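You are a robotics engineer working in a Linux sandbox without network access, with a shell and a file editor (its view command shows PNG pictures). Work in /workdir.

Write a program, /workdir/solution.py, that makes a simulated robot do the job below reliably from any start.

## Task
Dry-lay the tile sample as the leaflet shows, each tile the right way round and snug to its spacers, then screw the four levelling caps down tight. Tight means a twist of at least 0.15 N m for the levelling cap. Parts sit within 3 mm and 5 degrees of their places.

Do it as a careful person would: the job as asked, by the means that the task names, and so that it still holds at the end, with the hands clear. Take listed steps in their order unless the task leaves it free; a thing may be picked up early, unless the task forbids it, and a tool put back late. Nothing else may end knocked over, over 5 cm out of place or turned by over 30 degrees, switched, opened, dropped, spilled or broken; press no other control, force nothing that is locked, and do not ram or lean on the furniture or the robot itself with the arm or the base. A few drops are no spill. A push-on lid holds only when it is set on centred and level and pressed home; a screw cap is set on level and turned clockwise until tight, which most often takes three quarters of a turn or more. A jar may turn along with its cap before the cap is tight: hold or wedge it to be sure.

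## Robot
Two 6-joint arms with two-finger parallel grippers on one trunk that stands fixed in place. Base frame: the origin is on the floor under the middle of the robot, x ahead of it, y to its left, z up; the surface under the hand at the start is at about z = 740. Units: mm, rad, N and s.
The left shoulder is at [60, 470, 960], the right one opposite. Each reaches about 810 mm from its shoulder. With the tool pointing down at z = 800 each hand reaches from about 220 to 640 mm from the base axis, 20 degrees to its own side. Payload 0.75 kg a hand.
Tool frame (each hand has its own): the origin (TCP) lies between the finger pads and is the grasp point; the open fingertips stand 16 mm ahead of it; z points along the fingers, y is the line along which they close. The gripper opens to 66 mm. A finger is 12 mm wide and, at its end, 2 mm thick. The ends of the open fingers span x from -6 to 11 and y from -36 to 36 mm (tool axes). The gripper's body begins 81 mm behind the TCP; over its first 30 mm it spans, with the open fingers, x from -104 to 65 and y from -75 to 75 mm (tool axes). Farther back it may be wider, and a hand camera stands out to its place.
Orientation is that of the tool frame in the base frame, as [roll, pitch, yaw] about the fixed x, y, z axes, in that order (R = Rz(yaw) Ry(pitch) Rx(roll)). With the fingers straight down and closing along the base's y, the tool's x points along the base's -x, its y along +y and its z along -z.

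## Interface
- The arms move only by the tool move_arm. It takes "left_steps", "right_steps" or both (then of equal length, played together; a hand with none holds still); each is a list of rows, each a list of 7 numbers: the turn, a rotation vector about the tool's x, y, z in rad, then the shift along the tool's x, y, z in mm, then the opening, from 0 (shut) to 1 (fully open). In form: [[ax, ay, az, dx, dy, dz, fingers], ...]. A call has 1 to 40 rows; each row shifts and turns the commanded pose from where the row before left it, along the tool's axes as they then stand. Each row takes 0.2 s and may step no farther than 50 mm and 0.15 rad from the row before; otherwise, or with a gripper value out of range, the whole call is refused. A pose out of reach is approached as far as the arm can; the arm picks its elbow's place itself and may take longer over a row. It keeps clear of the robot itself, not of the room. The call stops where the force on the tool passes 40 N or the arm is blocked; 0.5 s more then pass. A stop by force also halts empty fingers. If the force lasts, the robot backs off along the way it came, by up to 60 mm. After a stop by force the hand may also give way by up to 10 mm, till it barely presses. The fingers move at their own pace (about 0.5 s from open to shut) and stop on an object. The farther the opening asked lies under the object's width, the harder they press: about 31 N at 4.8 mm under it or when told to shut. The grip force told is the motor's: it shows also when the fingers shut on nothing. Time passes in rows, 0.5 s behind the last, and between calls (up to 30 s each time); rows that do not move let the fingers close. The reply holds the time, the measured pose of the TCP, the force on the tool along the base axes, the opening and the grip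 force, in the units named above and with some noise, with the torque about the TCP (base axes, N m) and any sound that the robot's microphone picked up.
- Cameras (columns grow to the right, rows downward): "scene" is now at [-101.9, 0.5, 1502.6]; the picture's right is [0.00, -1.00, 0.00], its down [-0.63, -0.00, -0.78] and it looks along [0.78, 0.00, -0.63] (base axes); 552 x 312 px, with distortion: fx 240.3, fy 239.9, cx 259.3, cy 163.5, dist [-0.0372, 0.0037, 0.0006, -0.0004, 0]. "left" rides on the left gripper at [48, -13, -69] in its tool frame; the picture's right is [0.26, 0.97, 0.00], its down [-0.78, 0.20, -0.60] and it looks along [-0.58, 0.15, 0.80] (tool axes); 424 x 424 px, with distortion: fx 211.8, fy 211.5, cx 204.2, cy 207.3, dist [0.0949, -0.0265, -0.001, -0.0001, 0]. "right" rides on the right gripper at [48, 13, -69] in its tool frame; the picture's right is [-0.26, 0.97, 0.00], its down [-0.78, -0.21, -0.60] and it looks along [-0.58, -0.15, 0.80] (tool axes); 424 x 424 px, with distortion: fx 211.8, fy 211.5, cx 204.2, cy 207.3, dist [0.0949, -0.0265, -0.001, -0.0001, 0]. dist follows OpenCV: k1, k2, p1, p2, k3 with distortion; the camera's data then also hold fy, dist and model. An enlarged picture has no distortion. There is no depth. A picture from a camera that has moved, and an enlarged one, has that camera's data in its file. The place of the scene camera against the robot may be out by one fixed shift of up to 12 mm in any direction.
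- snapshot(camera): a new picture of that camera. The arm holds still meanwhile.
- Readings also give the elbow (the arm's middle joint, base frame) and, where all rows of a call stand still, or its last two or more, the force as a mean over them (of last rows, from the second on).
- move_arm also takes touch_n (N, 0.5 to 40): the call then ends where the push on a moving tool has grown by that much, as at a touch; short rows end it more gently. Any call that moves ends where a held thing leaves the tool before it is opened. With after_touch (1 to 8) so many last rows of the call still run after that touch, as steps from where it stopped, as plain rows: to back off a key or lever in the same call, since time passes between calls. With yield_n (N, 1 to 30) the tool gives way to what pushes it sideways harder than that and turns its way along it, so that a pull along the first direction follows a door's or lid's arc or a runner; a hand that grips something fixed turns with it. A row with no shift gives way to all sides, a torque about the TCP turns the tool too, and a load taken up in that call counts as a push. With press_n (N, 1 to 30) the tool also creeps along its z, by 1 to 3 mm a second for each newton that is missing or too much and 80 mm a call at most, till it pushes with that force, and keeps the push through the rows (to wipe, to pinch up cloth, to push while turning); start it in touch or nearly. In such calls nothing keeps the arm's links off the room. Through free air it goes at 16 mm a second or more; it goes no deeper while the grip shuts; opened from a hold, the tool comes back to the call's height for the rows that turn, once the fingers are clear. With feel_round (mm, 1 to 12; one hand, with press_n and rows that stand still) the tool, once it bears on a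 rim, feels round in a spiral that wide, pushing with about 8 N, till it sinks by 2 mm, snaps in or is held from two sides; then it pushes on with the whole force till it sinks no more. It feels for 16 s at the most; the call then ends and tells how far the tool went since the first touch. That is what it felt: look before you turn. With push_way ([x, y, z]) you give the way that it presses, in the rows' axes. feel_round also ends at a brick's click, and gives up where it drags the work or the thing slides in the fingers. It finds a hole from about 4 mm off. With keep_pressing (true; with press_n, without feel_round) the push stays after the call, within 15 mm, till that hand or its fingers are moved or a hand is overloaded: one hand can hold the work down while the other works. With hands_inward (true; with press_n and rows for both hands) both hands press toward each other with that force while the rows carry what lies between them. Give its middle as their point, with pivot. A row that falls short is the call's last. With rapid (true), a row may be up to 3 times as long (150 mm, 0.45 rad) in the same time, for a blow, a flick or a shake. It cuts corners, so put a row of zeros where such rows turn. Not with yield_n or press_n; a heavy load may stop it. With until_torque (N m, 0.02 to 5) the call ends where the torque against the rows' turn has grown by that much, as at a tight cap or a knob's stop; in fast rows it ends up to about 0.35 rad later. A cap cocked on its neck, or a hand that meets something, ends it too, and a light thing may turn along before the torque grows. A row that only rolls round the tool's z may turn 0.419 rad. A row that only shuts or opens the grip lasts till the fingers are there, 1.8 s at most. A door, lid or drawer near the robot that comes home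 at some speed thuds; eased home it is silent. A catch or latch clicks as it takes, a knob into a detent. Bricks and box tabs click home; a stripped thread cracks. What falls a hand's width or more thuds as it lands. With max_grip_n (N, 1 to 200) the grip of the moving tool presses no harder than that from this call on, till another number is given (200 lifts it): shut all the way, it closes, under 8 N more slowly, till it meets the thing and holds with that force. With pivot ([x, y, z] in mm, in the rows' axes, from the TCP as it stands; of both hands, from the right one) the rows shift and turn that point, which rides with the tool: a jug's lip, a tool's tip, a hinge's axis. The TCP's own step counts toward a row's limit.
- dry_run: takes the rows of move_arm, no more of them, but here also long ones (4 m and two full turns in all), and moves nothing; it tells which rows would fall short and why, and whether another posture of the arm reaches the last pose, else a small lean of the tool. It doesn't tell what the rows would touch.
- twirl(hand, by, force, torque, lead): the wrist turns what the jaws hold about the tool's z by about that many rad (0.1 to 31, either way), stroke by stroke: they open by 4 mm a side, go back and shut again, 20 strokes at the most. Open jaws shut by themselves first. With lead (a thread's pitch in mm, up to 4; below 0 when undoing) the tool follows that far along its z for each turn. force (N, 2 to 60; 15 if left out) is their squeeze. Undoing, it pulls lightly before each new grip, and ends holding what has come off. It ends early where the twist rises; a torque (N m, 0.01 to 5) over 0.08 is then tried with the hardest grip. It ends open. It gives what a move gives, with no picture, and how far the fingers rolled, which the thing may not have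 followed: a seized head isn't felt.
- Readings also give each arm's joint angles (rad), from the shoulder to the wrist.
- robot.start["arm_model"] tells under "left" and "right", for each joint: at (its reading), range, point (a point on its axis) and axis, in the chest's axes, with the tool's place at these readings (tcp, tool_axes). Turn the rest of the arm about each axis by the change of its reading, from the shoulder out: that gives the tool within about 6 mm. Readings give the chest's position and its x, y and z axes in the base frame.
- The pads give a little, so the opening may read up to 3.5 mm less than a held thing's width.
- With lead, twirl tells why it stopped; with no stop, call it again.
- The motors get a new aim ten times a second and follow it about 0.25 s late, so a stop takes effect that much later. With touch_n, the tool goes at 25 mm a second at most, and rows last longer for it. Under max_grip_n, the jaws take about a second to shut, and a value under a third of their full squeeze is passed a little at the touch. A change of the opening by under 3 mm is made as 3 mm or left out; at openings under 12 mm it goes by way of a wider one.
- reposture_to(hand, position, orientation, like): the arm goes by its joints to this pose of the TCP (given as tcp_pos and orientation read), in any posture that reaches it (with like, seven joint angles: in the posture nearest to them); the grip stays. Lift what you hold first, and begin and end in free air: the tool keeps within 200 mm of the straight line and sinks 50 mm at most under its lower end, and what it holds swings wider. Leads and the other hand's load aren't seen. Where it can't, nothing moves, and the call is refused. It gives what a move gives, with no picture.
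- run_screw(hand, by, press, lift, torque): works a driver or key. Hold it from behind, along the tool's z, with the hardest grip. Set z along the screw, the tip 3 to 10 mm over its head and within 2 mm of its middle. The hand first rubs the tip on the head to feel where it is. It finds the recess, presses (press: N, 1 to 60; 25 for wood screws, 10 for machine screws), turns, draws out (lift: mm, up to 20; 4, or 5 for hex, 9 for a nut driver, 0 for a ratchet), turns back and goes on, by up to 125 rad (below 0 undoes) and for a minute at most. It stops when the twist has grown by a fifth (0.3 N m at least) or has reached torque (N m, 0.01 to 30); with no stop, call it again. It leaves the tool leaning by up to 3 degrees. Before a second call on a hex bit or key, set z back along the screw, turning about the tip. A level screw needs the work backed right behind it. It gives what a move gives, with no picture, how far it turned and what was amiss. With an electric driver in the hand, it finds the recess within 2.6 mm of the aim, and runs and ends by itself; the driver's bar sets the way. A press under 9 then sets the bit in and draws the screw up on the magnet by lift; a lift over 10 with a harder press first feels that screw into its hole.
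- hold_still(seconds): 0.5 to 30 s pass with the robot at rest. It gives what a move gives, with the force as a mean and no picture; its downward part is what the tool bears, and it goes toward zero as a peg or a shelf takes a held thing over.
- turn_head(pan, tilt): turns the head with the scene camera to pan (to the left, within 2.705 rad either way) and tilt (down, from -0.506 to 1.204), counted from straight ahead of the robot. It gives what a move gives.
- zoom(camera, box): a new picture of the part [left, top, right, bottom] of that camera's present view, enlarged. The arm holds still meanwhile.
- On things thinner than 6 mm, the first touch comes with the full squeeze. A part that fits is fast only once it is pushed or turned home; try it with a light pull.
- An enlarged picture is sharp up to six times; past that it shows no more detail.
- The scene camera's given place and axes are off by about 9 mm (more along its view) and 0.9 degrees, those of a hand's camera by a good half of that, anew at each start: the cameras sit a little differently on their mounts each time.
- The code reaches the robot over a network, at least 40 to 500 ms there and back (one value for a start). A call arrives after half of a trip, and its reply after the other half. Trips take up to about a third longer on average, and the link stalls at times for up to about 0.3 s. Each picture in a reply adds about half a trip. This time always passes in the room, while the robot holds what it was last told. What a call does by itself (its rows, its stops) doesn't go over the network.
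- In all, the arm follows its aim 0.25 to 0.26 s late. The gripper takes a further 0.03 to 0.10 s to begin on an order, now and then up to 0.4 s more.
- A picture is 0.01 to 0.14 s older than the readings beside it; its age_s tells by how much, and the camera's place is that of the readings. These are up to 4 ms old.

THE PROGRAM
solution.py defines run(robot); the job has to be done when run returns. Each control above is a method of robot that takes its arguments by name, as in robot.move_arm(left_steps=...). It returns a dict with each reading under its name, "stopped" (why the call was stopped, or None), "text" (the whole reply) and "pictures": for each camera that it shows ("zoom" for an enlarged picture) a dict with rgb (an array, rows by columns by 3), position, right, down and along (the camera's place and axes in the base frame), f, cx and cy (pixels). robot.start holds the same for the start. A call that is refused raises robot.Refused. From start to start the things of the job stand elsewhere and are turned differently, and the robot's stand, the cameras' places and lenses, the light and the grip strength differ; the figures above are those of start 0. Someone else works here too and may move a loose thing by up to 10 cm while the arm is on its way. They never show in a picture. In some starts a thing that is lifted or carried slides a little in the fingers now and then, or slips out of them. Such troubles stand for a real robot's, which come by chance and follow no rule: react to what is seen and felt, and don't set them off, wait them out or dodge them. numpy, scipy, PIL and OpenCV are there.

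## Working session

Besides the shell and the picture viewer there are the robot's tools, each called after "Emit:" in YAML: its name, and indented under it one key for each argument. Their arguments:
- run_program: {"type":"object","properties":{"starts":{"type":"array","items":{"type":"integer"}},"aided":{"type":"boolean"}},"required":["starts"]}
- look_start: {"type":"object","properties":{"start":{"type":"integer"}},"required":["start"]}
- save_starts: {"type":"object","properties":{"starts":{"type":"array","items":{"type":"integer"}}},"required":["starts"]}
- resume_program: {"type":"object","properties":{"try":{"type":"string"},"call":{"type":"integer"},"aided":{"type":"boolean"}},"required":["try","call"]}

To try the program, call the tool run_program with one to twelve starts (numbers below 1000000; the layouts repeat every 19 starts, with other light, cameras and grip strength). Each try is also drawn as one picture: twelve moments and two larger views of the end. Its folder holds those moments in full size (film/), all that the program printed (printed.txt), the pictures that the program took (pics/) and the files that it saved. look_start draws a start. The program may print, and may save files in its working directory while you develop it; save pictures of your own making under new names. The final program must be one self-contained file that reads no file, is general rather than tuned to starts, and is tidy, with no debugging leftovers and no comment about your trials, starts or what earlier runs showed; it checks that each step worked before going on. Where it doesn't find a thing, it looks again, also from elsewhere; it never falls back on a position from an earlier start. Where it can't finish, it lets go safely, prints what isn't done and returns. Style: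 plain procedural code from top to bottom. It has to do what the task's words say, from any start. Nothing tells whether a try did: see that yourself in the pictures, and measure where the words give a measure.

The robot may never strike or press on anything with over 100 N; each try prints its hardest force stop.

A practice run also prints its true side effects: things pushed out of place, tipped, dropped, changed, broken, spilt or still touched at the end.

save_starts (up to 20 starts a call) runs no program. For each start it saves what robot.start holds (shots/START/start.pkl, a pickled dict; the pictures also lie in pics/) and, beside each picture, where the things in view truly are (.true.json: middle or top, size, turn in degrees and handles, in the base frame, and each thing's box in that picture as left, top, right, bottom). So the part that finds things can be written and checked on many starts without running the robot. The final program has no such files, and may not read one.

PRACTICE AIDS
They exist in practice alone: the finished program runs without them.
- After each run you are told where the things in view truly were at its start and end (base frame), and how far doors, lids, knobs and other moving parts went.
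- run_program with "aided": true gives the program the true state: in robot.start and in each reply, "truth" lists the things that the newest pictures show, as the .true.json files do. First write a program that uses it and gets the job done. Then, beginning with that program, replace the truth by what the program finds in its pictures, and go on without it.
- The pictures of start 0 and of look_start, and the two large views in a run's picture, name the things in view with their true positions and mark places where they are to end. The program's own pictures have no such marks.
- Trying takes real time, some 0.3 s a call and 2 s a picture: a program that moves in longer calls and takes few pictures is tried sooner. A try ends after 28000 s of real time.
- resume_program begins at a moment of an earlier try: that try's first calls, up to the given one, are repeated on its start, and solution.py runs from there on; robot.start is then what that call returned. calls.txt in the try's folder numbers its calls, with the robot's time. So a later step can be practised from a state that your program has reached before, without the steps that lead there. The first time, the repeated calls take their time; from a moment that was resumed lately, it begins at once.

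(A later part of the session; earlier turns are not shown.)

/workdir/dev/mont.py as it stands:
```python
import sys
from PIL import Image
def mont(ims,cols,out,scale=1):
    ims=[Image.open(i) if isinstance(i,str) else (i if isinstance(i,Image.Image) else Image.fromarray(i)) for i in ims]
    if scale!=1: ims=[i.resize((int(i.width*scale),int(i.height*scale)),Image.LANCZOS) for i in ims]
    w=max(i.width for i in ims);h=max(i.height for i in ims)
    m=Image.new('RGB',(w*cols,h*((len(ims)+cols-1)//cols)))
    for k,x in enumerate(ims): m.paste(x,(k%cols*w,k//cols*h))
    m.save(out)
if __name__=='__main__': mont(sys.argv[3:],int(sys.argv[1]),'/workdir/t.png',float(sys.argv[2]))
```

```bash
cd /workdir; cat src/g_slide.py src/h_cap.py src/z_main.py; cat dev/devhead.py; cat dev/v.sh; cat dev/r1.py; ls runs | tail -8
```

```text
# ---------------------------------------------------------------- sliding a tile home

PRESS_N, DRAG_N, HARDEST_N, FRICTION_RADIUS = 16.0, 6.0, 9.5, 34.0
SPACER_TIP_X = 10.0 - TILE_HALF
ENTRY_TILT = 2.5 * DEG


def exert(arm, G, wrench, still=1):
    """Commands a true pose in which the fingertips exert a wrench; pressing down eases the joints' friction."""
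    q = joints_to_read(arm, G)
    torques = jacobian(arm["hand"], q, LOW_TIP).T @ wrench
    if send(arm, [aim_for(arm, q + lead(arm, q, 0.72 * arm["way"]) + torques / STIFFNESS)], still):
        raise Trouble("the %s arm was stopped: %s" % (arm["hand"], arm["reply"]["stopped"]))


def set_ways(arm, G, onward):
    """Notes which way each joint has to turn from pose G onward."""
    dq = joints_to_read(arm, onward) - joints_to_read(arm, G)
    arm["way"] = np.where(abs(dq) > 0.04 * DEG, np.sign(dq), arm["way"])


def rocking_torque(arm):
    """The torque about the heading by which the tile pushes harder on one fingertip than on the other, in N mm."""
    M, force, torque = true_pose(arm), arm["reply"][arm["hand"] + "_force"], arm["reply"][arm["hand"] + "_ft_torque"]
    return (1000 * np.array(torque) - np.cross(M[:3, :3] @ LOW_TIP, force)) @ rot_z(heading_of(M))[:, 0]


def drag(arm, hold, goal, homing, step=2.0):
    """Drags the pressed tile towards a pose till it is there or stuck.

    To and from its shoulder the arm is stiff, and is led by position; across that it is soft, and is led by
    the force that steers the sliding tile. Both fingertips are kept equally loaded.
    """
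    M = true_pose(arm)
    now = M @ hold["grip"]
    to_tool = inv(now) @ tool_at(apply(M, LOW_TIP), leaning(heading_of(M), hold["lean"]), LOW_TIP)
    origin, yaw = now[:2, 3].copy(), yaw_of(now)
    length, turn = norm(goal[:2, 3] - origin), wrap(yaw_of(goal) - yaw)
    along = (goal[:2, 3] - origin) / length
    radial, tangential = rot_z(bearing(arm["hand"], origin))[:2, :2].T
    stiff, soft = radial * np.copysign(1, along @ radial), tangential * np.copysign(1, along @ tangential)
    sideways = along @ stiff < 0.4
    friction, lag, stuck = DRAG_N - 1.2 * sideways, hold["lag"], 0
    for _ in range(int(2 * length / step) + 16):
        moved = now[:2, 3] - origin
        left = length - moved @ along
        if left < 0.7 or stuck > (10 if sideways else 5):
            break
        way = along * (moved @ along + 7) - moved
        way += stiff * max(0, (0 if sideways else 0.4) * norm(way) - way @ stiff)
        way /= norm(way)
        xy = now[:2, 3] + way * min(step, left)
        turn_due = np.clip(wrap(yaw + turn * min(1, 1.4 * (length - left + step) / length) - yaw_of(now)), -2.5 * DEG, 2.5 * DEG)
        share = np.r_[way, FRICTION_RADIUS * turn_due / 2.5]
        share /= norm(share)
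        target = flat(*(xy + lag * radial), hold["z"], yaw_of(now) + 0.5 * turn_due)
        set_ways(arm, target @ to_tool, flat(*(target[:2, 3] + 2 * along), hold["z"], yaw_of(now) + turn_due) @ to_tool)
        force = stiff * DRAG_N * (share[:2] @ stiff) + soft * friction * (share[:2] @ soft)
        torque = hold["rock"] * rot_z(heading_of(M))[:, 0] + UP * DRAG_N * FRICTION_RADIUS * share[2]
        hold["wrench"] = np.r_[force, -PRESS_N, torque]
        exert(arm, target @ to_tool, hold["wrench"])
        before, now = now, true_pose(arm) @ hold["grip"]
        went, miss = now[:2, 3] - before[:2, 3], xy - now[:2, 3]
        lag = np.clip(lag + 0.6 * miss @ radial, -6, 6)
        behind = miss @ soft if sideways else ((went @ stiff) * (way @ soft) - (went @ soft) * (way @ stiff)) * np.sign(way @ soft)
        friction = np.clip(friction + (0.25 if homing else 0.14) * np.clip(behind, -6, 2), 3, HARDEST_N)
        hold["rock"] = np.clip(hold["rock"] + 0.3 * rocking_torque(arm), -500, 500)
        stuck = stuck + 1 if norm(went) < 0.3 else 0
        if TRACE: B = rot_z(bearing(arm["hand"], now[:3, 3])).T; note("     at", offset_of(hold["place"], now) * [1, 1, 57.3], "lag %.1f fr %.1f" % (lag, friction), "F", B @ arm["reply"][arm["hand"] + "_force"], "ur %.2f" % (way @ radial), "rock %.0f %.0f roll %.2f" % (hold["rock"], rocking_torque(arm), true_pose(arm)[2, 1] / DEG))  #DEV
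    if not (stuck or homing):
        hold["lag"] = np.clip((hold["lag"] + lag) / 3, -2, 2)


def snugness(offset):
    """Under 1 where a tile is as snug as it should be."""
    return max(norm(offset[:2]) / 1.2, abs(offset[2]) / (1.6 * DEG))


def edge_goal(offset):
    """Where to drag an edge tile next. It gets between its two spacer tips a little turned, one front corner first."""
    x, y, yaw = offset
    side = -np.sign(yaw) if abs(yaw) > DEG else np.sign(y) or 1
    first, second = apply(flat(x, y, 0, yaw), [(-TILE_HALF, way * side * TILE_HALF, 0) for way in (-1, 1)])
    depth, gap = SPACER_TIP_X - first[0], side * first[1] + TILE_HALF
    staging = np.array([15, side * 3.5, -side * ENTRY_TILT])
    if SPACER_TIP_X - second[0] > 1.5 or (depth > 0 and abs(gap) < 1.3):
        if abs(yaw) > 4.5 * DEG:
            return np.array([x + 11, 0.3 * y, 0.3 * yaw])
        if depth > 8.5 and abs(yaw) > 2 * DEG:
            return np.array([8.0, 0, -0.3 * yaw])
        return np.array([-2.5, 0, -0.3 * yaw])
    if depth > -1.5 and 0 < gap < 20 and abs(yaw) < 6 * DEG:
        return np.array([x - 1.5 - max(0.0, -depth), y - side * (gap + 1), -side * ENTRY_TILT])
    if depth > -2.5:
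        return np.array([x + depth + 6, y, yaw + np.clip(staging[2] - yaw, -2 * DEG, 2 * DEG)])
    if gap > 56 or gap < -25:
        return np.array([max(17 + TILE_HALF * np.sin(abs(yaw)), min(x, 24)), np.sign(y) * (45 if gap > 0 else 15), yaw])
    if abs(yaw) > 4.5 * DEG and abs(y) < 18:
        return staging + ((14, 0, 0) if x < 22 else 0)
    if not -0.5 < gap < 9 or depth < -9:
        return staging + (TILE_HALF * np.sin(abs(yaw)), 0, 0)
    return np.array([x + depth - 3, y - side * (gap - 2), -side * ENTRY_TILT])


def corner_goal(offset):
    """Where to drag a corner tile next. It has to come in clear of its neighbours, and square."""
    x, y, yaw = offset
    clear = 3 + TILE_HALF * abs(np.sin(yaw))
    if min(x, y) < clear - 4 and max(x, y) > 8:
        return np.array([max(x + 1, clear + 2), max(y + 1, clear + 2), 0])
    if max(x, y) > 16:
        return np.array([clear + 3, clear + 3, 0])
    if abs(yaw) > 1.4 * DEG:
        return np.array([x + 7, y + 7, 0]) if max(x, y) < 7 else np.array([2, 2, 0])
    left = np.maximum([x, y], 0.05)
    return np.r_[np.minimum([x, y], 0) - 2.5 * left / norm(left) - 0.6, 0]


def next_goal(kind, offset, farthest):
    step = (edge_goal if kind == "edge" else corner_goal)(offset) - offset
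    return offset + step * min(1, farthest / norm(step[:2]))


def lies_aside(kind, offset):
    return kind == "edge" and abs(offset[1]) > 15


def path_ahead(kind, offset):
    """The offsets that a tile is to pass under one press: till it is in front of its place, or from there till it is in."""
    path, aside = [offset], lies_aside(kind, offset)
    while len(path) < 24 and (lies_aside(kind, path[-1] * 1.3) if aside else norm(path[-1][:2]) > 9):
        path.append(next_goal(kind, path[-1], 6))
    return path if aside else path + [path[-1] * (0.7, 0, 0.7), np.array([-2.0, -2.0 * (kind == "corner"), 0])]


def slide_home(job, tile):
    """Presses two fingertips on a tile that lies by its place and slides it in, looking after each stretch."""
    kind, home = tile["kind"], place_of(job, tile["kind"], tile["place"])
    path = path_ahead(kind, offset_of(home, tile["pose"]))
    arm, opening, grip = plan_press(job, tile, [home @ flat(x, y, 0, yaw) for x, y, yaw in path])
    prisms = obstacles(job, tile, FACE_Z)
    work_with(job, arm)
    arm["opening"] = opening
    travel(job, arm, shift(0, 0, 14) @ tile["pose"] @ inv(grip), still=3)
    seen = look_at(job, arm, kind, tile["pose"], 5)
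    if seen is None or norm(seen[:2, 3] - tile["pose"][:2, 3]) > 7 or abs(offset_of(tile["pose"], seen)[2]) > 6 * DEG:
        raise Trouble("the tile does not lie as expected")
    tile["pose"] = levelled(seen)
    G = tile["pose"] @ inv(grip)
    settle(arm, shift(0, 0, 8) @ G, 1.5, 4.0, 1.0 * DEG, tries=4)
    follow(arm, straight(true_pose(arm), G, 3), 1)
    hold = {"lag": 0.0, "rock": 0.0, "z": seen[2, 3], "lean": np.arccos(-G[2, 2]), "wrench": np.array([0, 0, -PRESS_N, 0, 0, 0])}
    exert(arm, true_pose(arm), hold["wrench"])
    for _ in range(14):
        pic, camera = tile_picture(job, arm)
        seen = measure(pic, camera, kind, tile["pose"], 4)
        if seen is None:
            break
        tile["pose"] = flat(*seen[:2, 3], hold["z"], yaw_of(seen))
        place = board_in(job, pic, camera, tile) @ inv(job["board"]) @ home
        offset = offset_of(place, seen)
        hold["grip"] = inv(true_pose(arm)) @ tile["pose"]
        hold["place"] = place  #DEV
        margin = rim_margin(hold["grip"], opening)
        for farthest in (14 if norm(offset[:2]) < 35 else 25, 10, 7, 4):
            x, y, yaw = next_goal(kind, offset, farthest)
            goal = flat(*apply(place, (x, y, 0))[:2], hold["z"], yaw_of(place) + yaw)
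            G = goal @ inv(hold["grip"])
            room = clearance(moved_balls(G, hand_balls(arm["hand"], opening)), prisms) if can_reach(arm, G) else -np.inf
            if room > 1:
                break
        note("  slide", kind, tile["place"], offset * [1, 1, 57.3], "slip", difference(grip, hold["grip"])[[0, 1, 5]] * [1, 1, 57.3], "rim %.0f room %.0f" % (margin, room), "t %.0f" % arm["reply"]["clock"], np.array([x, y, yaw * 57.3]) if snugness(offset) >= 0.7 else "snug")  #DEV
        if snugness(offset) < 0.7 or margin < 2.5 or room <= 1:
            break
        if opening < 40 and lies_aside(kind, path[0]) and not lies_aside(kind, offset):
            break
        drag(arm, hold, goal, homing=min(x, y if kind == "corner" else x) < 0)
        tile["pose"] = levelled(true_pose(arm) @ hold["grip"])
    G = true_pose(arm)
    for share in (0.5, 0.0):
        exert(arm, G, share * hold["wrench"] * (0.6, 0.6, 1, 0, 0, 0), 0)
    rise(arm, 14)


# ---------------------------------------------------------------- putting a cap on and screwing it down

TIGHT_NM, SEAT_PUSH = 0.36, np.array([0, 0, -3.0, 0, 0, 0])
SEARCH = [(0, 0), (0, 0)] + [tuple(r * rot_z(a * DEG)[:2, 0]) for r in (1.3, 2.4) for a in (0, 180, 60, 240, 120, 300)]


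def put_on_post(job, arm, grip, goal):
    """Lowers the held cap over a post till it rests on the thread, starts it there and lets go."""
    cap = arm["held"]
    travel(job, arm, shift(0, 0, POST_TOP + 7) @ goal @ inv(grip), still=3)
    for aside in SEARCH:
        check_hold(arm, *hand_picture(arm, apply(true_pose(arm) @ cap["in_tool"], (0, 0, -CAP_HEIGHT / 2)), 45))
        seat = apply(board_in(job, *tile_picture(job, arm)) @ inv(job["board"]), apply(goal, (*aside, 0)))
        mouth = apply(cap["in_tool"], (0, 0, -CAP_HEIGHT))

        def tool_for(gap, turn=0.0):
            return flat(seat[0], seat[1], seat[2] + gap, yaw_of(goal) + turn) @ inv(cap["in_tool"])

        def gap_now():
            return apply(true_pose(arm), mouth)[2] + CAP_HEIGHT - seat[2]

        if not can_reach(arm, tool_for(THREAD_START)):
            raise Trouble("the cap has turned too far in the fingers")
        settle(arm, tool_for(POST_TOP + 3), 0.45, 1.5, 1.0 * DEG, mouth, tries=10)
        note("  post over %.1f" % gap_now(), (apply(true_pose(arm), mouth) - seat) @ goal[:3, :2], aside)  #DEV
        sink(arm, gap_now() - POST_TOP + 9)
        note("  post gap %.1f" % gap_now(), (apply(true_pose(arm), mouth) - seat) @ goal[:3, :2])  #DEV
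        if gap_now() < POST_TOP - 4:
            follow(arm, [tool_for(gap) for gap in np.arange(POST_TOP - 10, THREAD_START - 4, -2)], 2, SEAT_PUSH)
            note("  post gap %.1f" % gap_now(), (apply(true_pose(arm), mouth) - seat) @ goal[:3, :2])  #DEV
            if gap_now() < THREAD_START + 2.5:
                turns = [turn for turn in np.arange(-5, -31, -5) * DEG if can_reach(arm, tool_for(THREAD_START, turn))]
                follow(arm, [tool_for(THREAD_START - 2, turn) for turn in turns], 1, SEAT_PUSH)
                return let_go(job, arm, shift(0, 0, THREAD_START) @ goal)
        go_to(arm, tool_for(POST_TOP + 7), 5, still=3)
    raise Trouble("the cap did not go on to its post")


def twist_of(arm):
    """The torque with which the cap holds against a clockwise turn."""
    return arm["reply"][arm["hand"] + "_ft_torque"][2]


def screw_down(job, cap):
    """Turns a cap that sits on its post clockwise, stroke by stroke, till it is tight on two grips in a row."""
    gap = max(0.0, cap_gap(cap["pose"]))
    _, arm, grip, _ = cap_endings(job, cap["place"], cap)[0]
    _, first, last = stroke_for(job, arm, cap, place_of(job, "cap", cap["place"])[:3, 3], grip)
    note("screw", cap["place"], arm["hand"], "gap %.1f stroke %.0f" % (gap, (first - last) / DEG), "lean %.0f" % (np.arccos(-grip[2, 2]) / DEG))  #DEV
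    work_with(job, arm)
    arm["opening"] = OPEN_TO_LEAVE["cap"]
    start = flat(*cap["pose"][:3, 3], (first + last) / 2)
    travel(job, arm, shift(0, 0, 26) @ start @ inv(grip), still=3)
    seen = look_at(job, arm, "cap", start, 3, 0.005)
    if seen is None or norm(seen[:3, 3] - start[:3, 3]) > 6:
        raise Trouble("the cap does not sit on its post")
    seat = seen[:3, 3] - (0, 0, gap)
    to_go, turned, stops = gap / THREAD_PITCH * 2 * np.pi, 0.0, 0

    def tool_for(heading):
        return flat(*seat + (0, 0, max(0.0, gap - turned / (2 * np.pi) * THREAD_PITCH)), heading) @ inv(grip)

    heading = yaw_of(start)
    go_to(arm, tool_for(heading), 6)
    while stops < 2 and turned < to_go + 2 * np.pi:
        back = np.linspace(heading, first, 2 + int((first - heading) / (8 * DEG)))[1:]
        follow(arm, [tool_for(h) for h in back], 1)
        settle(arm, tool_for(first), 2.2, 1.8, 2 * DEG, tries=3)
        set_fingers(arm, 0, 1)
        if not holds(arm, "cap"):
            raise Trouble("the fingers did not get hold of the cap")
        heading, twist = first, 0.0
        if turned + first - last < to_go - 150 * DEG:
            follow(arm, [tool_for(h) for h in np.linspace(first, last, 2 + int((first - last) / (8 * DEG)))[1:]], 1, SEAT_PUSH)
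            heading, twist = last, twist_of(arm)
        while heading > last + 1.5 * DEG and twist < TIGHT_NM:
            heading -= (5 if twist < 0.17 else 2) * DEG
            follow(arm, [tool_for(heading)], 1, SEAT_PUSH)
            twist = twist_of(arm)
            if TRACE: note("      %.0f %.2f" % ((first - heading) / DEG, twist))  #DEV
        turned += first - heading
        stops = stops + 1 if twist >= TIGHT_NM and (stops == 0 or first - heading < 20 * DEG) else int(twist >= TIGHT_NM)
        note("  stroke %.0f turned %.0f twist %.2f width %.1f" % ((first - heading) / DEG, turned / DEG, twist, arm["width"]), miss_of(arm, tool_for(heading))[:3])  #DEV
        set_fingers(arm, OPEN_TO_LEAVE["cap"], 1)
    rise(arm, CAP_HEIGHT)
    if stops < 2:
        raise Trouble("the cap did not get tight")
    job["tight"].add(cap["place"])


# ---------------------------------------------------------------- the job

KINDS = ("edge", "corner", "cap")
ATTEMPTS, LOOSEST = 10, 1.9


def places(job):
    """All places in the leaflet's order; of each kind the far ones first."""
    return [(kind, k) for kind in KINDS
            for k in sorted(range(4), key=lambda k: -round((place_of(job, kind, k)[0, 3] - job["board"][0, 3]) / 25))]


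def is_done(job, kind, k):
    """Whether the last survey shows a place done; a tile that has passed once is judged more leniently."""
    part = part_at(job, kind, k)
    if part is None:
        return False
    if kind == "cap":
        return k in job["tight"] and cap_gap(part["pose"]) < 1.5
    slack = LOOSEST if (kind, k) in job["passed"] else min(LOOSEST, 0.85 + 0.15 * job["attempts"][kind, k])
    return snugness(offset_of(place_of(job, kind, k), part["pose"])) < slack


def work_on(job, kind, k):
    part = part_at(job, kind, k)
    if part is None:
        part, arm, grip, start, goal, arrives = plan_move(job, kind, k)
        take(job, arm, part, grip, start)
        (put_on_post if arrives and kind == "cap" else put_down)(job, arm, grip, goal)
        if not arrives:
            return
        part["place"] = k
        save_job(job, "down_%s%d_%d" % (kind, k, job["attempts"][kind, k]))  #DEV
    (screw_down if kind == "cap" else slide_home)(job, part)


def free_hands(job):
    """After a mishap: puts back what is still held, opens the fingers and lifts them."""
    for arm in job["arms"].values():
        part = arm["held"]
        if part is not None and holds(arm, part["kind"]):
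            rise(arm, 15)
            put_down(job, arm, part["grip"], part["from"])
        elif true_pose(arm)[2, 3] < FACE_Z + 100:
            arm["held"] = None
            set_fingers(arm, max(arm["opening"], arm["width"] + 8))
            rise(arm, 35)


def set_up(job):
    for arm in job["arms"].values():
        follow(arm, swing(arm["hand"], arm["read"], pose(leaning(0.0, 0.0), (310, -470 * SIDE[arm["hand"]], 960))))
    find_board(job)
    survey(job)
    for arm in job["arms"].values():
        calibrate(job, arm)
        park(job, arm)


def lay_sample(job):
    while True:
        survey(job)
        save_job(job, "cycle%d" % sum(job["attempts"].values()))  #DEV
        job["passed"] = {place for place in places(job) if is_done(job, *place)}
        place = next((place for place in places(job) if place not in job["passed"]), None)
        if place is None or job["attempts"][place] >= ATTEMPTS or place[0] == STOP_AT:
            return
        job["attempts"][place] += 1
        note("WORK", place, job["attempts"][place])  #DEV
        try:
            work_on(job, *place)
        except Trouble as trouble:
            print("%s %d: %s" % (*place, trouble))
            free_hands(job)


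def run(robot):
    job = {"robot": robot, "arms": {hand: new_arm(robot, hand) for hand in SIDE}, "parts": [],
           "attempts": collections.Counter(), "passed": set(), "tight": set()}
    set_up(job)
    lay_sample(job)
    print("passed", sorted(job["passed"]), dict(job["attempts"]))

import pickle, os, time
np.set_printoptions(precision=2, suppress=True, linewidth=220)
def note(*a): print(*a)
LOG = []
def save_job(job, name):
    d = {k: v for k, v in job.items() if k not in ("robot", "arms")}
    d["arms"] = {h: {k: v for k, v in a.items() if k != "robot"} for h, a in job["arms"].items()}
    pickle.dump(d, open(name + ".pkl", "wb"))
    pickle.dump(LOG, open("log.pkl", "wb"))
    print("saved", name, "at clock", max(a["reply"]["clock"] for a in job["arms"].values()))
def load_job(robot, path):
    job = pickle.load(open(path, "rb")); job["robot"] = robot
    for a in job["arms"].values(): a["robot"] = robot
    return job
_take_reply = take_reply
def take_reply(arm, reply):
    LOG.append((arm["hand"], arm["aim"].copy(), {k: v for k, v in reply.items() if k not in ("pictures", "truth")}))
    return _take_reply(arm, reply)
def state(arm, tag=""):
    r = arm["reply"]; h = arm["hand"]; M = true_pose(arm)
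    print(tag, "t", r["clock"], "tip", apply(M, TIP), "F", np.array(r[h + "_force"]), "T", np.array(r[h + "_ft_torque"]), "w", r[h + "_grip_width"], r[h + "_finger_force"])
TRACE, STOP_AT = False, None
#!/bin/bash
# v.sh run [pattern] : the main lines of a run's print
f=$(ls -d /workdir/runs/$1*|head -1)/printed.txt
grep -E "^(WORK|survey|press|plan|screw|stopped|edge|corner|cap|passed|Trace|.*Error)|  slide|  post gap${2:+|$2}" $f | cut -c1-${W:-170}
TRACE, STOP_AT = True, None
ATTEMPTS = 3
def run(robot):
    job = load_job(robot, "/workdir/runs/025_start0/cycle13.pkl")
    job.update(attempts=collections.Counter())
    try:
        lay_sample(job)
    finally:
        print("\n" * 3000)
027_start0
028_start0
029_start0
029_start7
030_start0
031_start0
032_start0
032_start7
```

```bash
cd /workdir; W=150 dev/v.sh 032_start7 | grep -v "  slide" | head -150
```

```text
survey EEEEKKKKCCCC min share 1.00
survey EEEEKKKKCCCC min share 1.00
WORK ('edge', 0) 1
plan edge 0 cost 24.1 of 22.3 right arrives [ 538.25 -204.3 ]
press plan right ([(35, -12, 50, 0, 0)], 0) cost 5.1
survey EEEEKKKKCCCC min share 1.00 e0(9.3 -1.3 3.2)
WORK ('edge', 0) 2
press plan right ([(35, 6, 50, 0, 0)], 0) cost 4.3
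survey EEEEKKKKCCCC min share 1.00 e0(0.8 0.3 1.6)
WORK ('edge', 1) 1
plan edge 1 cost 8.1 of 5.2 left arrives [394.08 145.19]
press plan left ([(23, -6, 50, 0, 0)], 0) cost 4.0
survey EEEEKKKKCCCC min share 1.00 e0(0.8 0.3 1.6) e1(1.9 -0.3 0.6)
WORK ('edge', 1) 2
press plan right ([(35, 0, 50, 0, 0)], 0) cost 3.4
survey EEEEKKKKCCCC min share 1.00 e0(0.8 0.3 1.6) e1(-0.2 -0.2 0.0)
WORK ('edge', 3) 1
plan edge 3 cost 6.4 of 5.0 right arrives [ 404.41 -375.39]
press plan right ([(30, 6, 50, 0, 0)], 0) cost 4.4
survey EEEEKKKKCCCC min share 1.00 e0(0.8 0.3 1.6) e1(-0.2 -0.2 0.0) e3(1.9 0.1 -0.9)
WORK ('edge', 3) 2
press plan right ([(23, 0, 50, 0, -6)], 0) cost 5.3
survey EEEEKKKKCCCC min share 0.99 e0(0.8 0.3 1.6) e1(-0.2 -0.2 0.0) e3(-0.2 0.4 -0.1)
WORK ('edge', 2) 1
plan edge 2 cost 11.4 of 5.0 left arrives [593.81 358.87]
press plan left ([(35, 6, 50, 0, 0)], 0) cost 5.1
survey EEEEKKKKCCCC min share 0.99 e0(0.8 0.3 1.6) e1(-0.2 -0.2 0.0) e2(-0.0 -0.2 -0.9) e3(-0.2 0.4 -0.1)
WORK ('corner', 0) 1
plan corner 0 cost 26.7 of 22.3 left arrives [426.25 310.24]
press plan left ([(35, -6, 43, 0, 0)], 0) cost 6.1
survey EEEEKKKKCCCC min share 0.99 e0(0.8 0.3 1.6) e1(-0.2 -0.2 0.0) e2(-0.0 -0.2 -0.9) e3(-0.2 0.4 -0.1) c0(-0.0 -0.3 0.0)
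WORK ('corner', 3) 1
plan corner 3 cost 16.0 of 14.8 right arrives [ 508.81 -368.97]
press plan right ([(30, 6, 50, 0, -6)], 0) cost 5.4
survey EEEEKKKKCCCC min share 0.99 e0(0.8 0.3 1.6) e1(-0.2 -0.2 0.0) e2(-0.0 -0.2 -0.9) e3(-0.2 0.4 -0.1) c0(-0.0 -0.3 0.0) c3(0.5 0.2 0.4)
WORK ('corner', 1) 1
plan corner 1 cost 10.3 of 9.6 left arrives [566.04 169.34]
press plan left ([(23, 0, 50, 0, 0)], 0) cost 1.3
survey EEEEKKKKCCCC min share 0.99 e0(0.8 0.3 1.6) e1(-0.2 -0.2 0.0) e2(-0.0 -0.2 -0.9) e3(-0.2 0.4 -0.1) c0(-0.0 -0.3 0.0) c1(-0.4 0.3 0.3) c3(0.5 0.
WORK ('corner', 2) 1
plan corner 2 cost 10.1 of 9.7 right arrives [ 400.73 -189.8 ]
press plan right ([(23, 0, 50, 0, 0)], 0) cost 2.4
survey EEEEKKKKCCCC min share 0.99 e0(0.8 0.3 1.6) e1(-0.2 -0.2 0.0) e2(-0.0 -0.2 -0.9) e3(-0.2 0.4 -0.1) c0(-0.0 -0.3 0.0) c1(-0.4 0.3 0.3) c2(-0.1 -
WORK ('cap', 0) 1
plan cap 0 cost 20.5 of 16.6 left arrives [629.71 283.71]
  post gap 22.4 [ 2.79 -0.83]
  post gap 21.9 [ 2.11 -0.23]
  post gap 21.2 [ 1.98 -0.05]
cap 0: the cap has turned too far in the fingers
survey EEEEKKKKCCCC min share 0.99 e0(0.8 0.3 1.6) e1(-0.2 -0.2 0.0) e2(-0.0 -0.2 -0.9) e3(-0.2 0.4 -0.1) c0(-0.0 -0.3 0.0) c1(-0.4 0.3 0.3) c2(-0.1 -
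WORK ('cap', 0) 2
plan cap 0 cost 20.6 of 16.6 left arrives [631.67 281.08]
  post gap 14.8 [-0.63 -0.31]
  post gap 9.2 [-0.4   0.36]
screw 0 left gap 9.0 stroke 90 lean 30
survey EEEEKKKKCCCC min share 0.99 e0(0.8 0.3 1.6) e1(-0.2 -0.2 0.1) e2(-0.0 -0.2 -0.9) e3(-0.2 0.5 -0.1) c0(0.1 -0.4 0.1) c1(-0.4 0.3 0.3) c2(-0.1 -0
WORK ('cap', 3) 1
plan cap 3 cost 20.6 of 13.7 right arrives [ 627.72 -322.96]
  post gap 20.7 [2.42 0.59]
  post gap 13.9 [ 0.35 -0.35]
  post gap 9.6 [-0.14 -0.4 ]
screw 3 right gap 9.0 stroke 90 lean 15
survey EEEEKKKKCCCC min share 0.98 e0(0.9 0.3 1.6) e1(-0.2 -0.2 0.1) e2(-0.0 -0.2 -0.9) e3(-0.2 0.4 -0.1) c0(0.1 -0.4 0.2) c1(-0.4 0.3 0.3) c2(-0.1 -0
WORK ('cap', 1) 1
plan cap 1 cost 23.0 of 13.7 right arrives [ 639.37 -234.61]
  post gap 23.4 [3.68 0.73]
  post gap 21.8 [3.5 0. ]
cap 1: the cap has turned too far in the fingers
survey EEEEKKKKCCCC min share 0.98 e0(0.9 0.3 1.6) e1(-0.2 -0.2 0.1) e2(-0.0 -0.2 -0.9) e3(-0.2 0.4 -0.1) c0(0.1 -0.4 0.1) c1(-0.4 0.3 0.3) c2(-0.1 -0
WORK ('cap', 1) 2
plan cap 1 cost 23.6 of 13.7 right arrives [ 641.14 -233.64]
  post gap 13.9 [0.13 0.08]
  post gap 9.2 [-0.11  0.26]
screw 1 left gap 9.0 stroke 90 lean 15
cap 1: the cap does not sit on its post
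survey EEEEKKKKCCCC min share 0.98 e0(0.9 0.3 1.6) e1(-0.2 -0.3 0.1) e2(-0.1 -0.2 -1.0) e3(-0.2 0.4 -0.1) c0(0.2 -0.4 0.1) c1(-0.4 0.2 0.3) c2(-0.2 -0
WORK ('cap', 1) 3
screw 1 left gap 9.0 stroke 90 lean 15
cap 1: the cap does not sit on its post
survey EEEEKKKKCCCC min share 0.98 e0(0.9 0.3 1.6) e1(-0.2 -0.3 0.1) e2(-0.1 -0.2 -1.0) e3(-0.2 0.5 -0.1) c0(0.2 -0.4 0.1) c1(-0.4 0.2 0.3) c2(-0.2 -0
WORK ('cap', 1) 4
screw 1 left gap 9.0 stroke 90 lean 15
cap 1: the cap does not sit on its post
survey EEEEKKKKCCCC min share 0.98 e0(0.9 0.3 1.6) e1(-0.2 -0.3 0.1) e2(-0.1 -0.2 -0.9) e3(-0.2 0.4 -0.1) c0(0.2 -0.4 0.1) c1(-0.4 0.2 0.3) c2(-0.2 -0
WORK ('cap', 1) 5
screw 1 left gap 9.0 stroke 90 lean 15
cap 1: the cap does not sit on its post
survey EEEEKKKKCCCC min share 0.98 e0(0.9 0.3 1.6) e1(-0.2 -0.3 0.1) e2(-0.1 -0.2 -1.0) e3(-0.2 0.4 -0.1) c0(0.2 -0.4 0.1) c1(-0.4 0.2 0.3) c2(-0.2 -0
passed [('cap', 0), ('cap', 3), ('corner', 0), ('corner', 1), ('corner', 2), ('corner', 3), ('edge', 0), ('edge', 1), ('edge', 2), ('edge', 3)] {('edg
```

```bash
cd /workdir; python3 dev/mont.py 3 1.3 runs/032_start0/pics/176_left.png runs/032_start0/pics/182_left.png runs/032_start0/pics/186_left.png runs/032_start0/pics/190_left.png runs/032_start0/pics/194_left.png; ls dev
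```

```text
callat.sh
common.py
devhead.py
e2.py
e3.py
e4.py
e5.py
ex.py
fit2.py
fitfr.py
k1.py
k2.py
kin.py
lg.py
m1.py
m2.py
m3.py
m4.py
m5.py
m6.py
m7.py
m8.py
m9.py
mont.py
n1.py
n2.py
p1.py
p2.py
p3.py
pulls.py
q10.py
q11.py
q12.py
q2.py
q3.py
q4.py
q5.py
q6.py
q7.py
q8.py
q9.py
r1.py
r2.py
raw.py
reg.py
reg2.py
reg3.py
reg4.py
roll.py
rows.pkl
v.sh
vis.py
x1.py
x1v.py
x1w.pyTraceback (most recent call last):
  File "/workdir/dev/mont.py", line 10, in <module>
    if __name__=='__main__': mont(sys.argv[3:],int(sys.argv[1]),'/workdir/t.png',float(sys.argv[2]))
                             ~~~~^^^^^^^^^^^^^^^^^^^^^^^^^^^^^^^^^^^^^^^^^^^^^^^^^^^^^^^^^^^^^^^^^^^
  File "/workdir/dev/mont.py", line 4, in mont
    ims=[Image.open(i) if isinstance(i,str) else (i if isinstance(i,Image.Image) else Image.fromarray(i)) for i in ims]
         ~~~~~~~~~~^^^
    fp = builtins.open(filename, "rb")
FileNotFoundError: [Errno 2] No such file or directory: 'runs/032_start0/pics/176_left.png'
```

View /workdir/t.png

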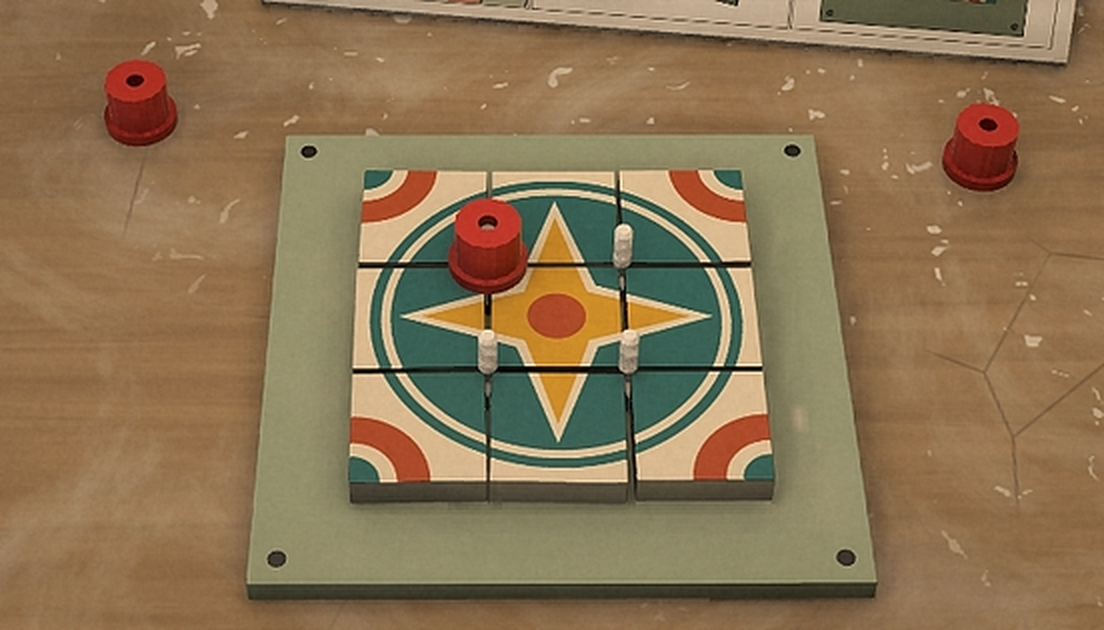

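```bash
cd /workdir; ls runs/032_start0/pics | grep png | tr '\n' ' ' | cut -c1-3000; echo; ls runs/032_start0; sed -n '170,200p' runs/032_start0/calls.txt | cut -c1-120
```

```text
000_left.png 000_right.png 000_scene.png 006_scene.png 007_zoom.png 008_zoom.png 010_zoom.png 011_zoom.png 012_zoom.png 016_left.png 019_left.png 022_left.png 025_left.png 027_left.png 030_left.png 033_left.png 036_left.png 040_left.png 046_right.png 049_right.png 052_right.png 055_right.png 057_right.png 060_right.png 062_right.png 065_right.png 070_zoom.png 071_zoom.png 072_zoom.png 075_left.png 088_left.png 095_left.png 100_left.png 1035_zoom.png 1036_zoom.png 1037_zoom.png 1039_zoom.png 1048_zoom.png 1049_right.png 1056_zoom.png 1057_right.png 1075_zoom.png 107_left.png 1179_zoom.png 1180_zoom.png 1181_zoom.png 1183_zoom.png 1195_zoom.png 1196_right.png 1208_zoom.png 1209_right.png 1219_zoom.png 1220_right.png 1224_zoom.png 1225_right.png 1243_zoom.png 1249_zoom.png 1250_zoom.png 1251_zoom.png 1253_zoom.png 128_left.png 1348_zoom.png 1349_zoom.png 1350_zoom.png 1352_zoom.png 1362_zoom.png 1363_left.png 1382_zoom.png 1388_zoom.png 1389_zoom.png 1390_zoom.png 1392_zoom.png 1399_zoom.png 1400_zoom.png 1401_zoom.png 1403_zoom.png 1409_zoom.png 1410_zoom.png 1411_zoom.png 1413_zoom.png 1419_zoom.png 1420_zoom.png 1421_zoom.png 1423_zoom.png 1429_zoom.png 1430_zoom.png 1431_zoom.png 145_left.png 168_left.png 182_left.png 190_zoom.png 191_zoom.png 192_zoom.png 195_left.png 199_left.png 207_left.png 214_left.png 218_left.png 222_left.png 227_left.png 230_left.png 237_left.png 252_left.png 260_zoom.png 261_zoom.png 262_zoom.png 264_left.png 270_left.png 277_left.png 284_zoom.png 285_zoom.png 287_zoom.png 289_left.png 297_left.png 303_left.png 308_left.png 315_left.png 321_left.png 323_left.png 341_left.png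 345_left.png 360_left.png 368_zoom.png 369_zoom.png 370_zoom.png 372_left.png 376_left.png 389_left.png 402_left.png 416_left.png 423_zoom.png 424_zoom.png 425_zoom.png 428_right.png 434_right.png 448_right.png 452_right.png 455_right.png 459_right.png 465_right.png 468_right.png 484_right.png 488_right.png 497_right.png 504_zoom.png 505_zoom.png 506_zoom.png 509_right.png 513_right.png 524_right.png 531_zoom.png 532_zoom.png 533_zoom.png 536_right.png 549_right.png 560_left.png 564_left.png 571_left.png 584_left.png 588_left.png 597_left.png 604_zoom.png 605_zoom.png 606_zoom.png 608_left.png 620_left.png 626_left.png 630_left.png 641_left.png 653_left.png 667_left.png 670_left.png 677_zoom.png 678_zoom.png 679_zoom.png 682_right.png 693_right.png 704_right.png 709_right.png 723_right.png 744_right.png 755_right.png 762_zoom.png 763_zoom.png 764_zoom.png 767_right.png 771_right.png 786_right.png 798_right.png 805_zoom.png 806_zoom.png 807_zoom.png 810_left.png 817_left.png 824_left.png 828_left.png 839_left.png 846_zoom.png 847_zoom.png 848_zoom.png 851_right.png 863_right.png 869_right.png 873_right.png 882_right.png 889_right.png 897_zoom.png 898_zoom.png 899_zoom.png 901_zoom.png 908_zoom.png 909_left.png 914_zoom.png 915_left.png 928_zoom.png 929_left.png 939_zoom.png 

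calls.txt
cycle0.pkl
cycle1.pkl
cycle10.pkl
cycle11.pkl
cycle12.pkl
cycle13.pkl
cycle14.pkl
cycle15.pkl
cycle16.pkl
cycle17.pkl
cycle18.pkl
cycle19.pkl
cycle2.pkl
cycle20.pkl
cycle21.pkl
cycle22.pkl
cycle3.pkl
cycle4.pkl
cycle5.pkl
cycle6.pkl
cycle7.pkl
cycle8.pkl
cycle9.pkl
down_cap0_1.pkl
down_cap1_1.pkl
down_cap2_1.pkl
down_cap3_1.pkl
down_corner0_1.pkl
down_corner1_1.pkl
down_corner2_1.pkl
down_corner3_1.pkl
down_edge0_1.pkl
down_edge1_1.pkl
down_edge2_1.pkl
down_edge3_1.pkl
film
film.png
log.pkl
pics
printed.txt
solution.py
170 320.9 s move_arm
171 322.2 s move_arm
172 323.5 s move_arm
173 324.8 s move_arm
174 326.0 s move_arm
175 327.3 s move_arm
176 327.7 s snapshot
177 329.3 s move_arm
178 330.7 s move_arm
179 332.0 s move_arm
180 333.2 s move_arm
181 334.5 s move_arm
182 334.8 s snapshot
183 336.2 s move_arm
184 337.5 s move_arm
185 338.7 s move_arm
186 339.1 s snapshot
187 340.5 s move_arm
188 341.8 s move_arm
189 343.0 s move_arm
190 343.4 s snapshot
191 344.8 s move_arm
192 346.0 s move_arm
193 347.3 s move_arm
194 347.6 s snapshot
195 349.3 s move_arm
196 350.6 s move_arm
197 350.9 s snapshot
198 352.4 s move_arm
199 353.8 s move_arm
200 355.0 s move_arm
```

```bash
cd /workdir; grep -n -A8 "^screw 1" runs/032_start7/printed.txt | cut -c1-170 | head -40; grep -n -A6 "^screw 2" runs/032_start0/printed.txt | cut -c1-170 | head -30; tail -30 runs/032_start7/calls.txt | cut -c1-100
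```

```text
881:screw 1 left gap 9.0 stroke 90 lean 15
882-  travel right [ 305.6 -470.   945. ] miss [-2.4  -1.98 -1.42] rows 24
883-  park lag [-0.59 -0.65 -0.11 -0.04  0.38 -0.37]
884-  travel left [488.37   5.9  813.79] miss [-0.76  0.26 -1.13] rows 25
885-  measure cap share 0.40 [-0.21  0.15  0.19 -0.04  0.07  0.  ]
886-cap 1: the cap does not sit on its post
887-  go left [488.89   6.2  848.71] miss [-0.14 -0.76  1.96]
888-  travel left [305.6 470.  945. ] miss [-1.78  0.89 -1.84] rows 24
889-  park lag [-0.43 -0.93  0.18  0.1  -0.17 -0.27]
--
898:screw 1 left gap 9.0 stroke 90 lean 15
899-  travel left [488.39   5.95 813.83] miss [-0.62  1.12 -1.18] rows 25
900-  measure cap share 0.41 [-0.31 -0.2   0.1  -0.03  0.08  0.  ]
901-cap 1: the cap does not sit on its post
902-  go left [488.71   5.27 848.92] miss [-1.15 -0.28  0.07]
903-  travel left [305.6 470.  945. ] miss [-1.22  0.88 -0.53] rows 24
904-  park lag [-0.53 -0.55 -0.38  0.22  0.47 -0.33]
905-  head board share 0.78 [-0.04  0.08  0.15  0.02 -0.02  0.01]
906-  post 0 share 0.81 height 0.52
--
913:screw 1 left gap 9.0 stroke 90 lean 15
914-  travel left [488.39   5.94 813.84] miss [-0.15  1.21 -0.34] rows 25
915-  measure cap share 0.40 [-0.29 -0.24  0.07 -0.03  0.09 -0.  ]
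916-cap 1: the cap does not sit on its post
917-  go left [487.59   5.94 845.98] miss [-0.82 -0.4   0.27]
918-  travel left [305.6 470.  945. ] miss [-1.15  1.1  -1.03] rows 24
919-  park lag [-0.48 -0.68 -0.18  0.1   0.17 -0.32]
920-  head board share 0.77 [ 0.    0.08  0.11  0.02 -0.01  0.01]
921-  post 0 share 0.80 height 0.52
--
928:screw 1 left gap 9.0 stroke 90 lean 15
929-  travel left [488.39   5.94 813.84] miss [-0.17  1.15 -1.2 ] rows 25
930-  measure cap share 0.40 [-0.34  0.13  0.03  0.01  0.06 -0.  ]
931-cap 1: the cap does not sit on its post
932-  go left [488.44   5.4  848.73] miss [ 0.31 -0.89  1.98]
933-  travel left [305.6 470.  945. ] miss [-0.68  0.47 -1.24] rows 24
934-  park lag [-0.43 -0.48 -0.3   0.22  0.2  -0.31]
935-  head board share 0.77 [-0.02  0.07  0.14  0.02 -0.01  0.01]
936-  post 0 share 0.81 height 0.51
1236:screw 2 right gap 9.0 stroke 90 lean 23
1237-  travel left [305.6 470.  945. ] miss [-1.29 -1.45 -1.18] rows 25
1238-  park lag [ 0.04 -0.92 -0.07 -0.14  0.06  0.54]
1239-  travel right [499.49 -18.75 814.45] miss [ 0.4  -2.07 -1.09] rows 24
1240-  measure cap share 0.37 [-0.44  0.15  0.14  0.01  0.17  0.  ]
1241-cap 2: the cap does not sit on its post
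1242-  go right [497.06 -18.67 845.85] miss [ 0.24 -0.45 -0.21]
--
1255:screw 2 right gap 9.0 stroke 90 lean 23
1256-  travel right [499.51 -18.84 814.5 ] miss [ 1.31 -1.4   1.32] rows 25
1257-  measure cap share 0.37 [-0.31  0.3   0.28  0.03  0.19  0.  ]
1258-cap 2: the cap does not sit on its post
1259-  go right [498.69 -16.73 847.82] miss [ 0.07  0.28 -1.72]
1260-  travel right [ 305.6 -470.   945. ] miss [-0.74 -1.13 -1.47] rows 23
1261-  park lag [-0.44 -0.6  -0.33  0.09  0.26  0.07]
--
1271:screw 2 right gap 9.1 stroke 90 lean 23
1272-  travel right [499.5  -18.84 814.5 ] miss [ 1.14 -2.32 -0.69] rows 24
1273-  measure cap share 0.37 [-0.38  0.46  0.16  0.04  0.19  0.  ]
1274-cap 2: the cap does not sit on its post
1275-  go right [496.12 -18.51 845.5 ] miss [ 0.14 -0.11  0.19]
1276-  travel right [ 305.6 -470.   945. ] miss [-1.01 -0.25 -1.69] rows 23
1277-  park lag [-0.13 -0.81 -0.08 -0.07 -0.02  0.39]
--
1287:screw 2 right gap 9.1 stroke 90 lean 23
1288-  travel right [499.5  -18.85 814.53] miss [ 1.96 -0.22 -0.77] rows 25
1289-  measure cap share 0.39 [-0.36  0.34  0.33  0.05  0.2  -0.  ]
1290-cap 2: the cap does not sit on its post
1291-  go right [497.37 -18.85 849.7 ] miss [ 0.11 -0.12 -0.39]
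1292-  travel right [ 305.6 -470.   945. ] miss [-1.   -0.54 -0.99] rows 23
979 1492.0 s move_arm
980 1492.0 s zoom
981 1493.3 s move_arm
982 1495.1 s move_arm
983 1500.5 s move_arm
984 1501.2 s reposture_to
985 1502.3 s hold_still
986 1502.3 s zoom
987 1503.0 s zoom
988 1504.4 s zoom
989 1512.6 s move_arm
990 1512.6 s zoom
991 1513.9 s move_arm
992 1515.7 s move_arm
993 1521.0 s move_arm
994 1521.8 s reposture_to
995 1522.9 s hold_still
996 1522.9 s zoom
997 1523.6 s zoom
998 1525.1 s zoom
999 1533.3 s move_arm
1000 1533.3 s zoom
1001 1534.6 s move_arm
1002 1536.4 s move_arm
1003 1541.8 s move_arm
1004 1542.5 s reposture_to
1005 1543.6 s hold_still
1006 1543.7 s zoom
1007 1544.4 s zoom
1008 1545.9 s zoom
```

```bash
cd /workdir; cat runs/032_start0/pics/182_left.json | head -c 900; echo; grep -c . runs/032_start0/calls.txt; grep -E "snapshot|zoom" runs/032_start0/calls.txt | wc -l; ls runs/032_start0/pics/*.png | wc -l;  grep -E "snapshot|zoom" runs/032_start0/calls.txt | head -60 | tr '\n' ';'; head -3 runs/032_start0/calls.txt; ls runs/032_start7/pics/*.png | sed 's/.*\///' | sort -n | tail -12
```

```text
{"position": [563.8, 106.0, 803.3], "right": [0.7962, 0.5956, -0.106], "down": [0.2379, -0.1471, 0.9601], "along": [0.5562, -0.7896, -0.2589], "f": 211.8, "cx": 204.2, "cy": 207.3, "fy": 211.5, "dist": [0.0949, -0.0265, -0.001, -0.0001, 0], "model": "radial", "age_s": 0.14}
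1363
214
217
5 10.9 s snapshot;6 11.4 s zoom;7 12.1 s zoom;9 13.9 s zoom;10 14.9 s zoom;11 16.8 s zoom;13 24.9 s snapshot;15 29.7 s snapshot;17 37.0 s snapshot;19 42.4 s snapshot;21 46.8 s snapshot;23 53.0 s snapshot;25 58.3 s snapshot;27 64.5 s snapshot;30 75.0 s snapshot;34 88.5 s snapshot;36 93.8 s snapshot;38 101.2 s snapshot;40 106.4 s snapshot;42 111.1 s snapshot;44 117.5 s snapshot;46 122.9 s snapshot;48 129.2 s snapshot;52 137.5 s zoom;53 138.6 s zoom;54 140.5 s zoom;56 151.6 s snapshot;67 174.6 s snapshot;73 190.7 s snapshot;78 197.0 s snapshot;84 204.0 s snapshot;103 227.3 s snapshot;119 246.6 s snapshot;140 272.3 s snapshot;153 288.3 s snapshot;160 300.8 s zoom;161 301.8 s zoom;162 303.7 s zoom;164 313.1 s snapshot;168 318.2 s snapshot;176 327.7 s snapshot;182 334.8 s snapshot;186 339.1 s snapshot;190 343.4 s snapshot;194 347.6 s snapshot;197 350.9 s snapshot;204 359.1 s snapshot;218 376.3 s snapshot;225 389.5 s zoom;226 390.5 s zoom;227 392.5 s zoom;229 402.2 s snapshot;234 408.8 s snapshot;241 416.8 s snapshot;248 429.8 s zoom;249 430.8 s zoom;250 432.7 s zoom;252 442.6 s snapshot;259 458.7 s snapshot;265 471.8 s snapshot;1 3.7 s move_arm
2 7.6 s move_arm
3 9.1 s turn_head
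1038_zoom.png
1044_zoom.png
1045_zoom.png
1046_zoom.png
1048_zoom.png
1054_zoom.png
1055_zoom.png
1056_zoom.png
1058_zoom.png
1064_zoom.png
1065_zoom.png
1066_zoom.png
```

```bash
cd /workdir; cat > dev/picat.py <<'E'
import sys,glob,os,re
def picmap(run):
    d=glob.glob('/workdir/runs/'+run+'*')[0]
    calls=[(int(l.split()[0]),float(l.split()[1])) for l in open(d+'/calls.txt') if l.split()[-1] in('snapshot','zoom')]
    pics=sorted([p for p in glob.glob(d+'/pics/*.png') if not os.path.basename(p).startswith('000_')],key=lambda p:int(os.path.basename(p).split('_')[0]))
    return [(c,t,p) for (c,t),p in zip(calls,pics)]
if __name__=='__main__':
    m=picmap(sys.argv[1])
    for a in sys.argv[2:]:
        if a.startswith('t'): print(min(m,key=lambda x:abs(x[1]-float(a[1:])))[2])
        else: print(min(m,key=lambda x:abs(x[0]-int(a)))[2])
E
python3 dev/mont.py 3 1.3 $(python3 dev/picat.py 032_start0 176 182 186 190 194) $(python3 dev/picat.py 032_start7 1000)
```

```text
(no output)
```

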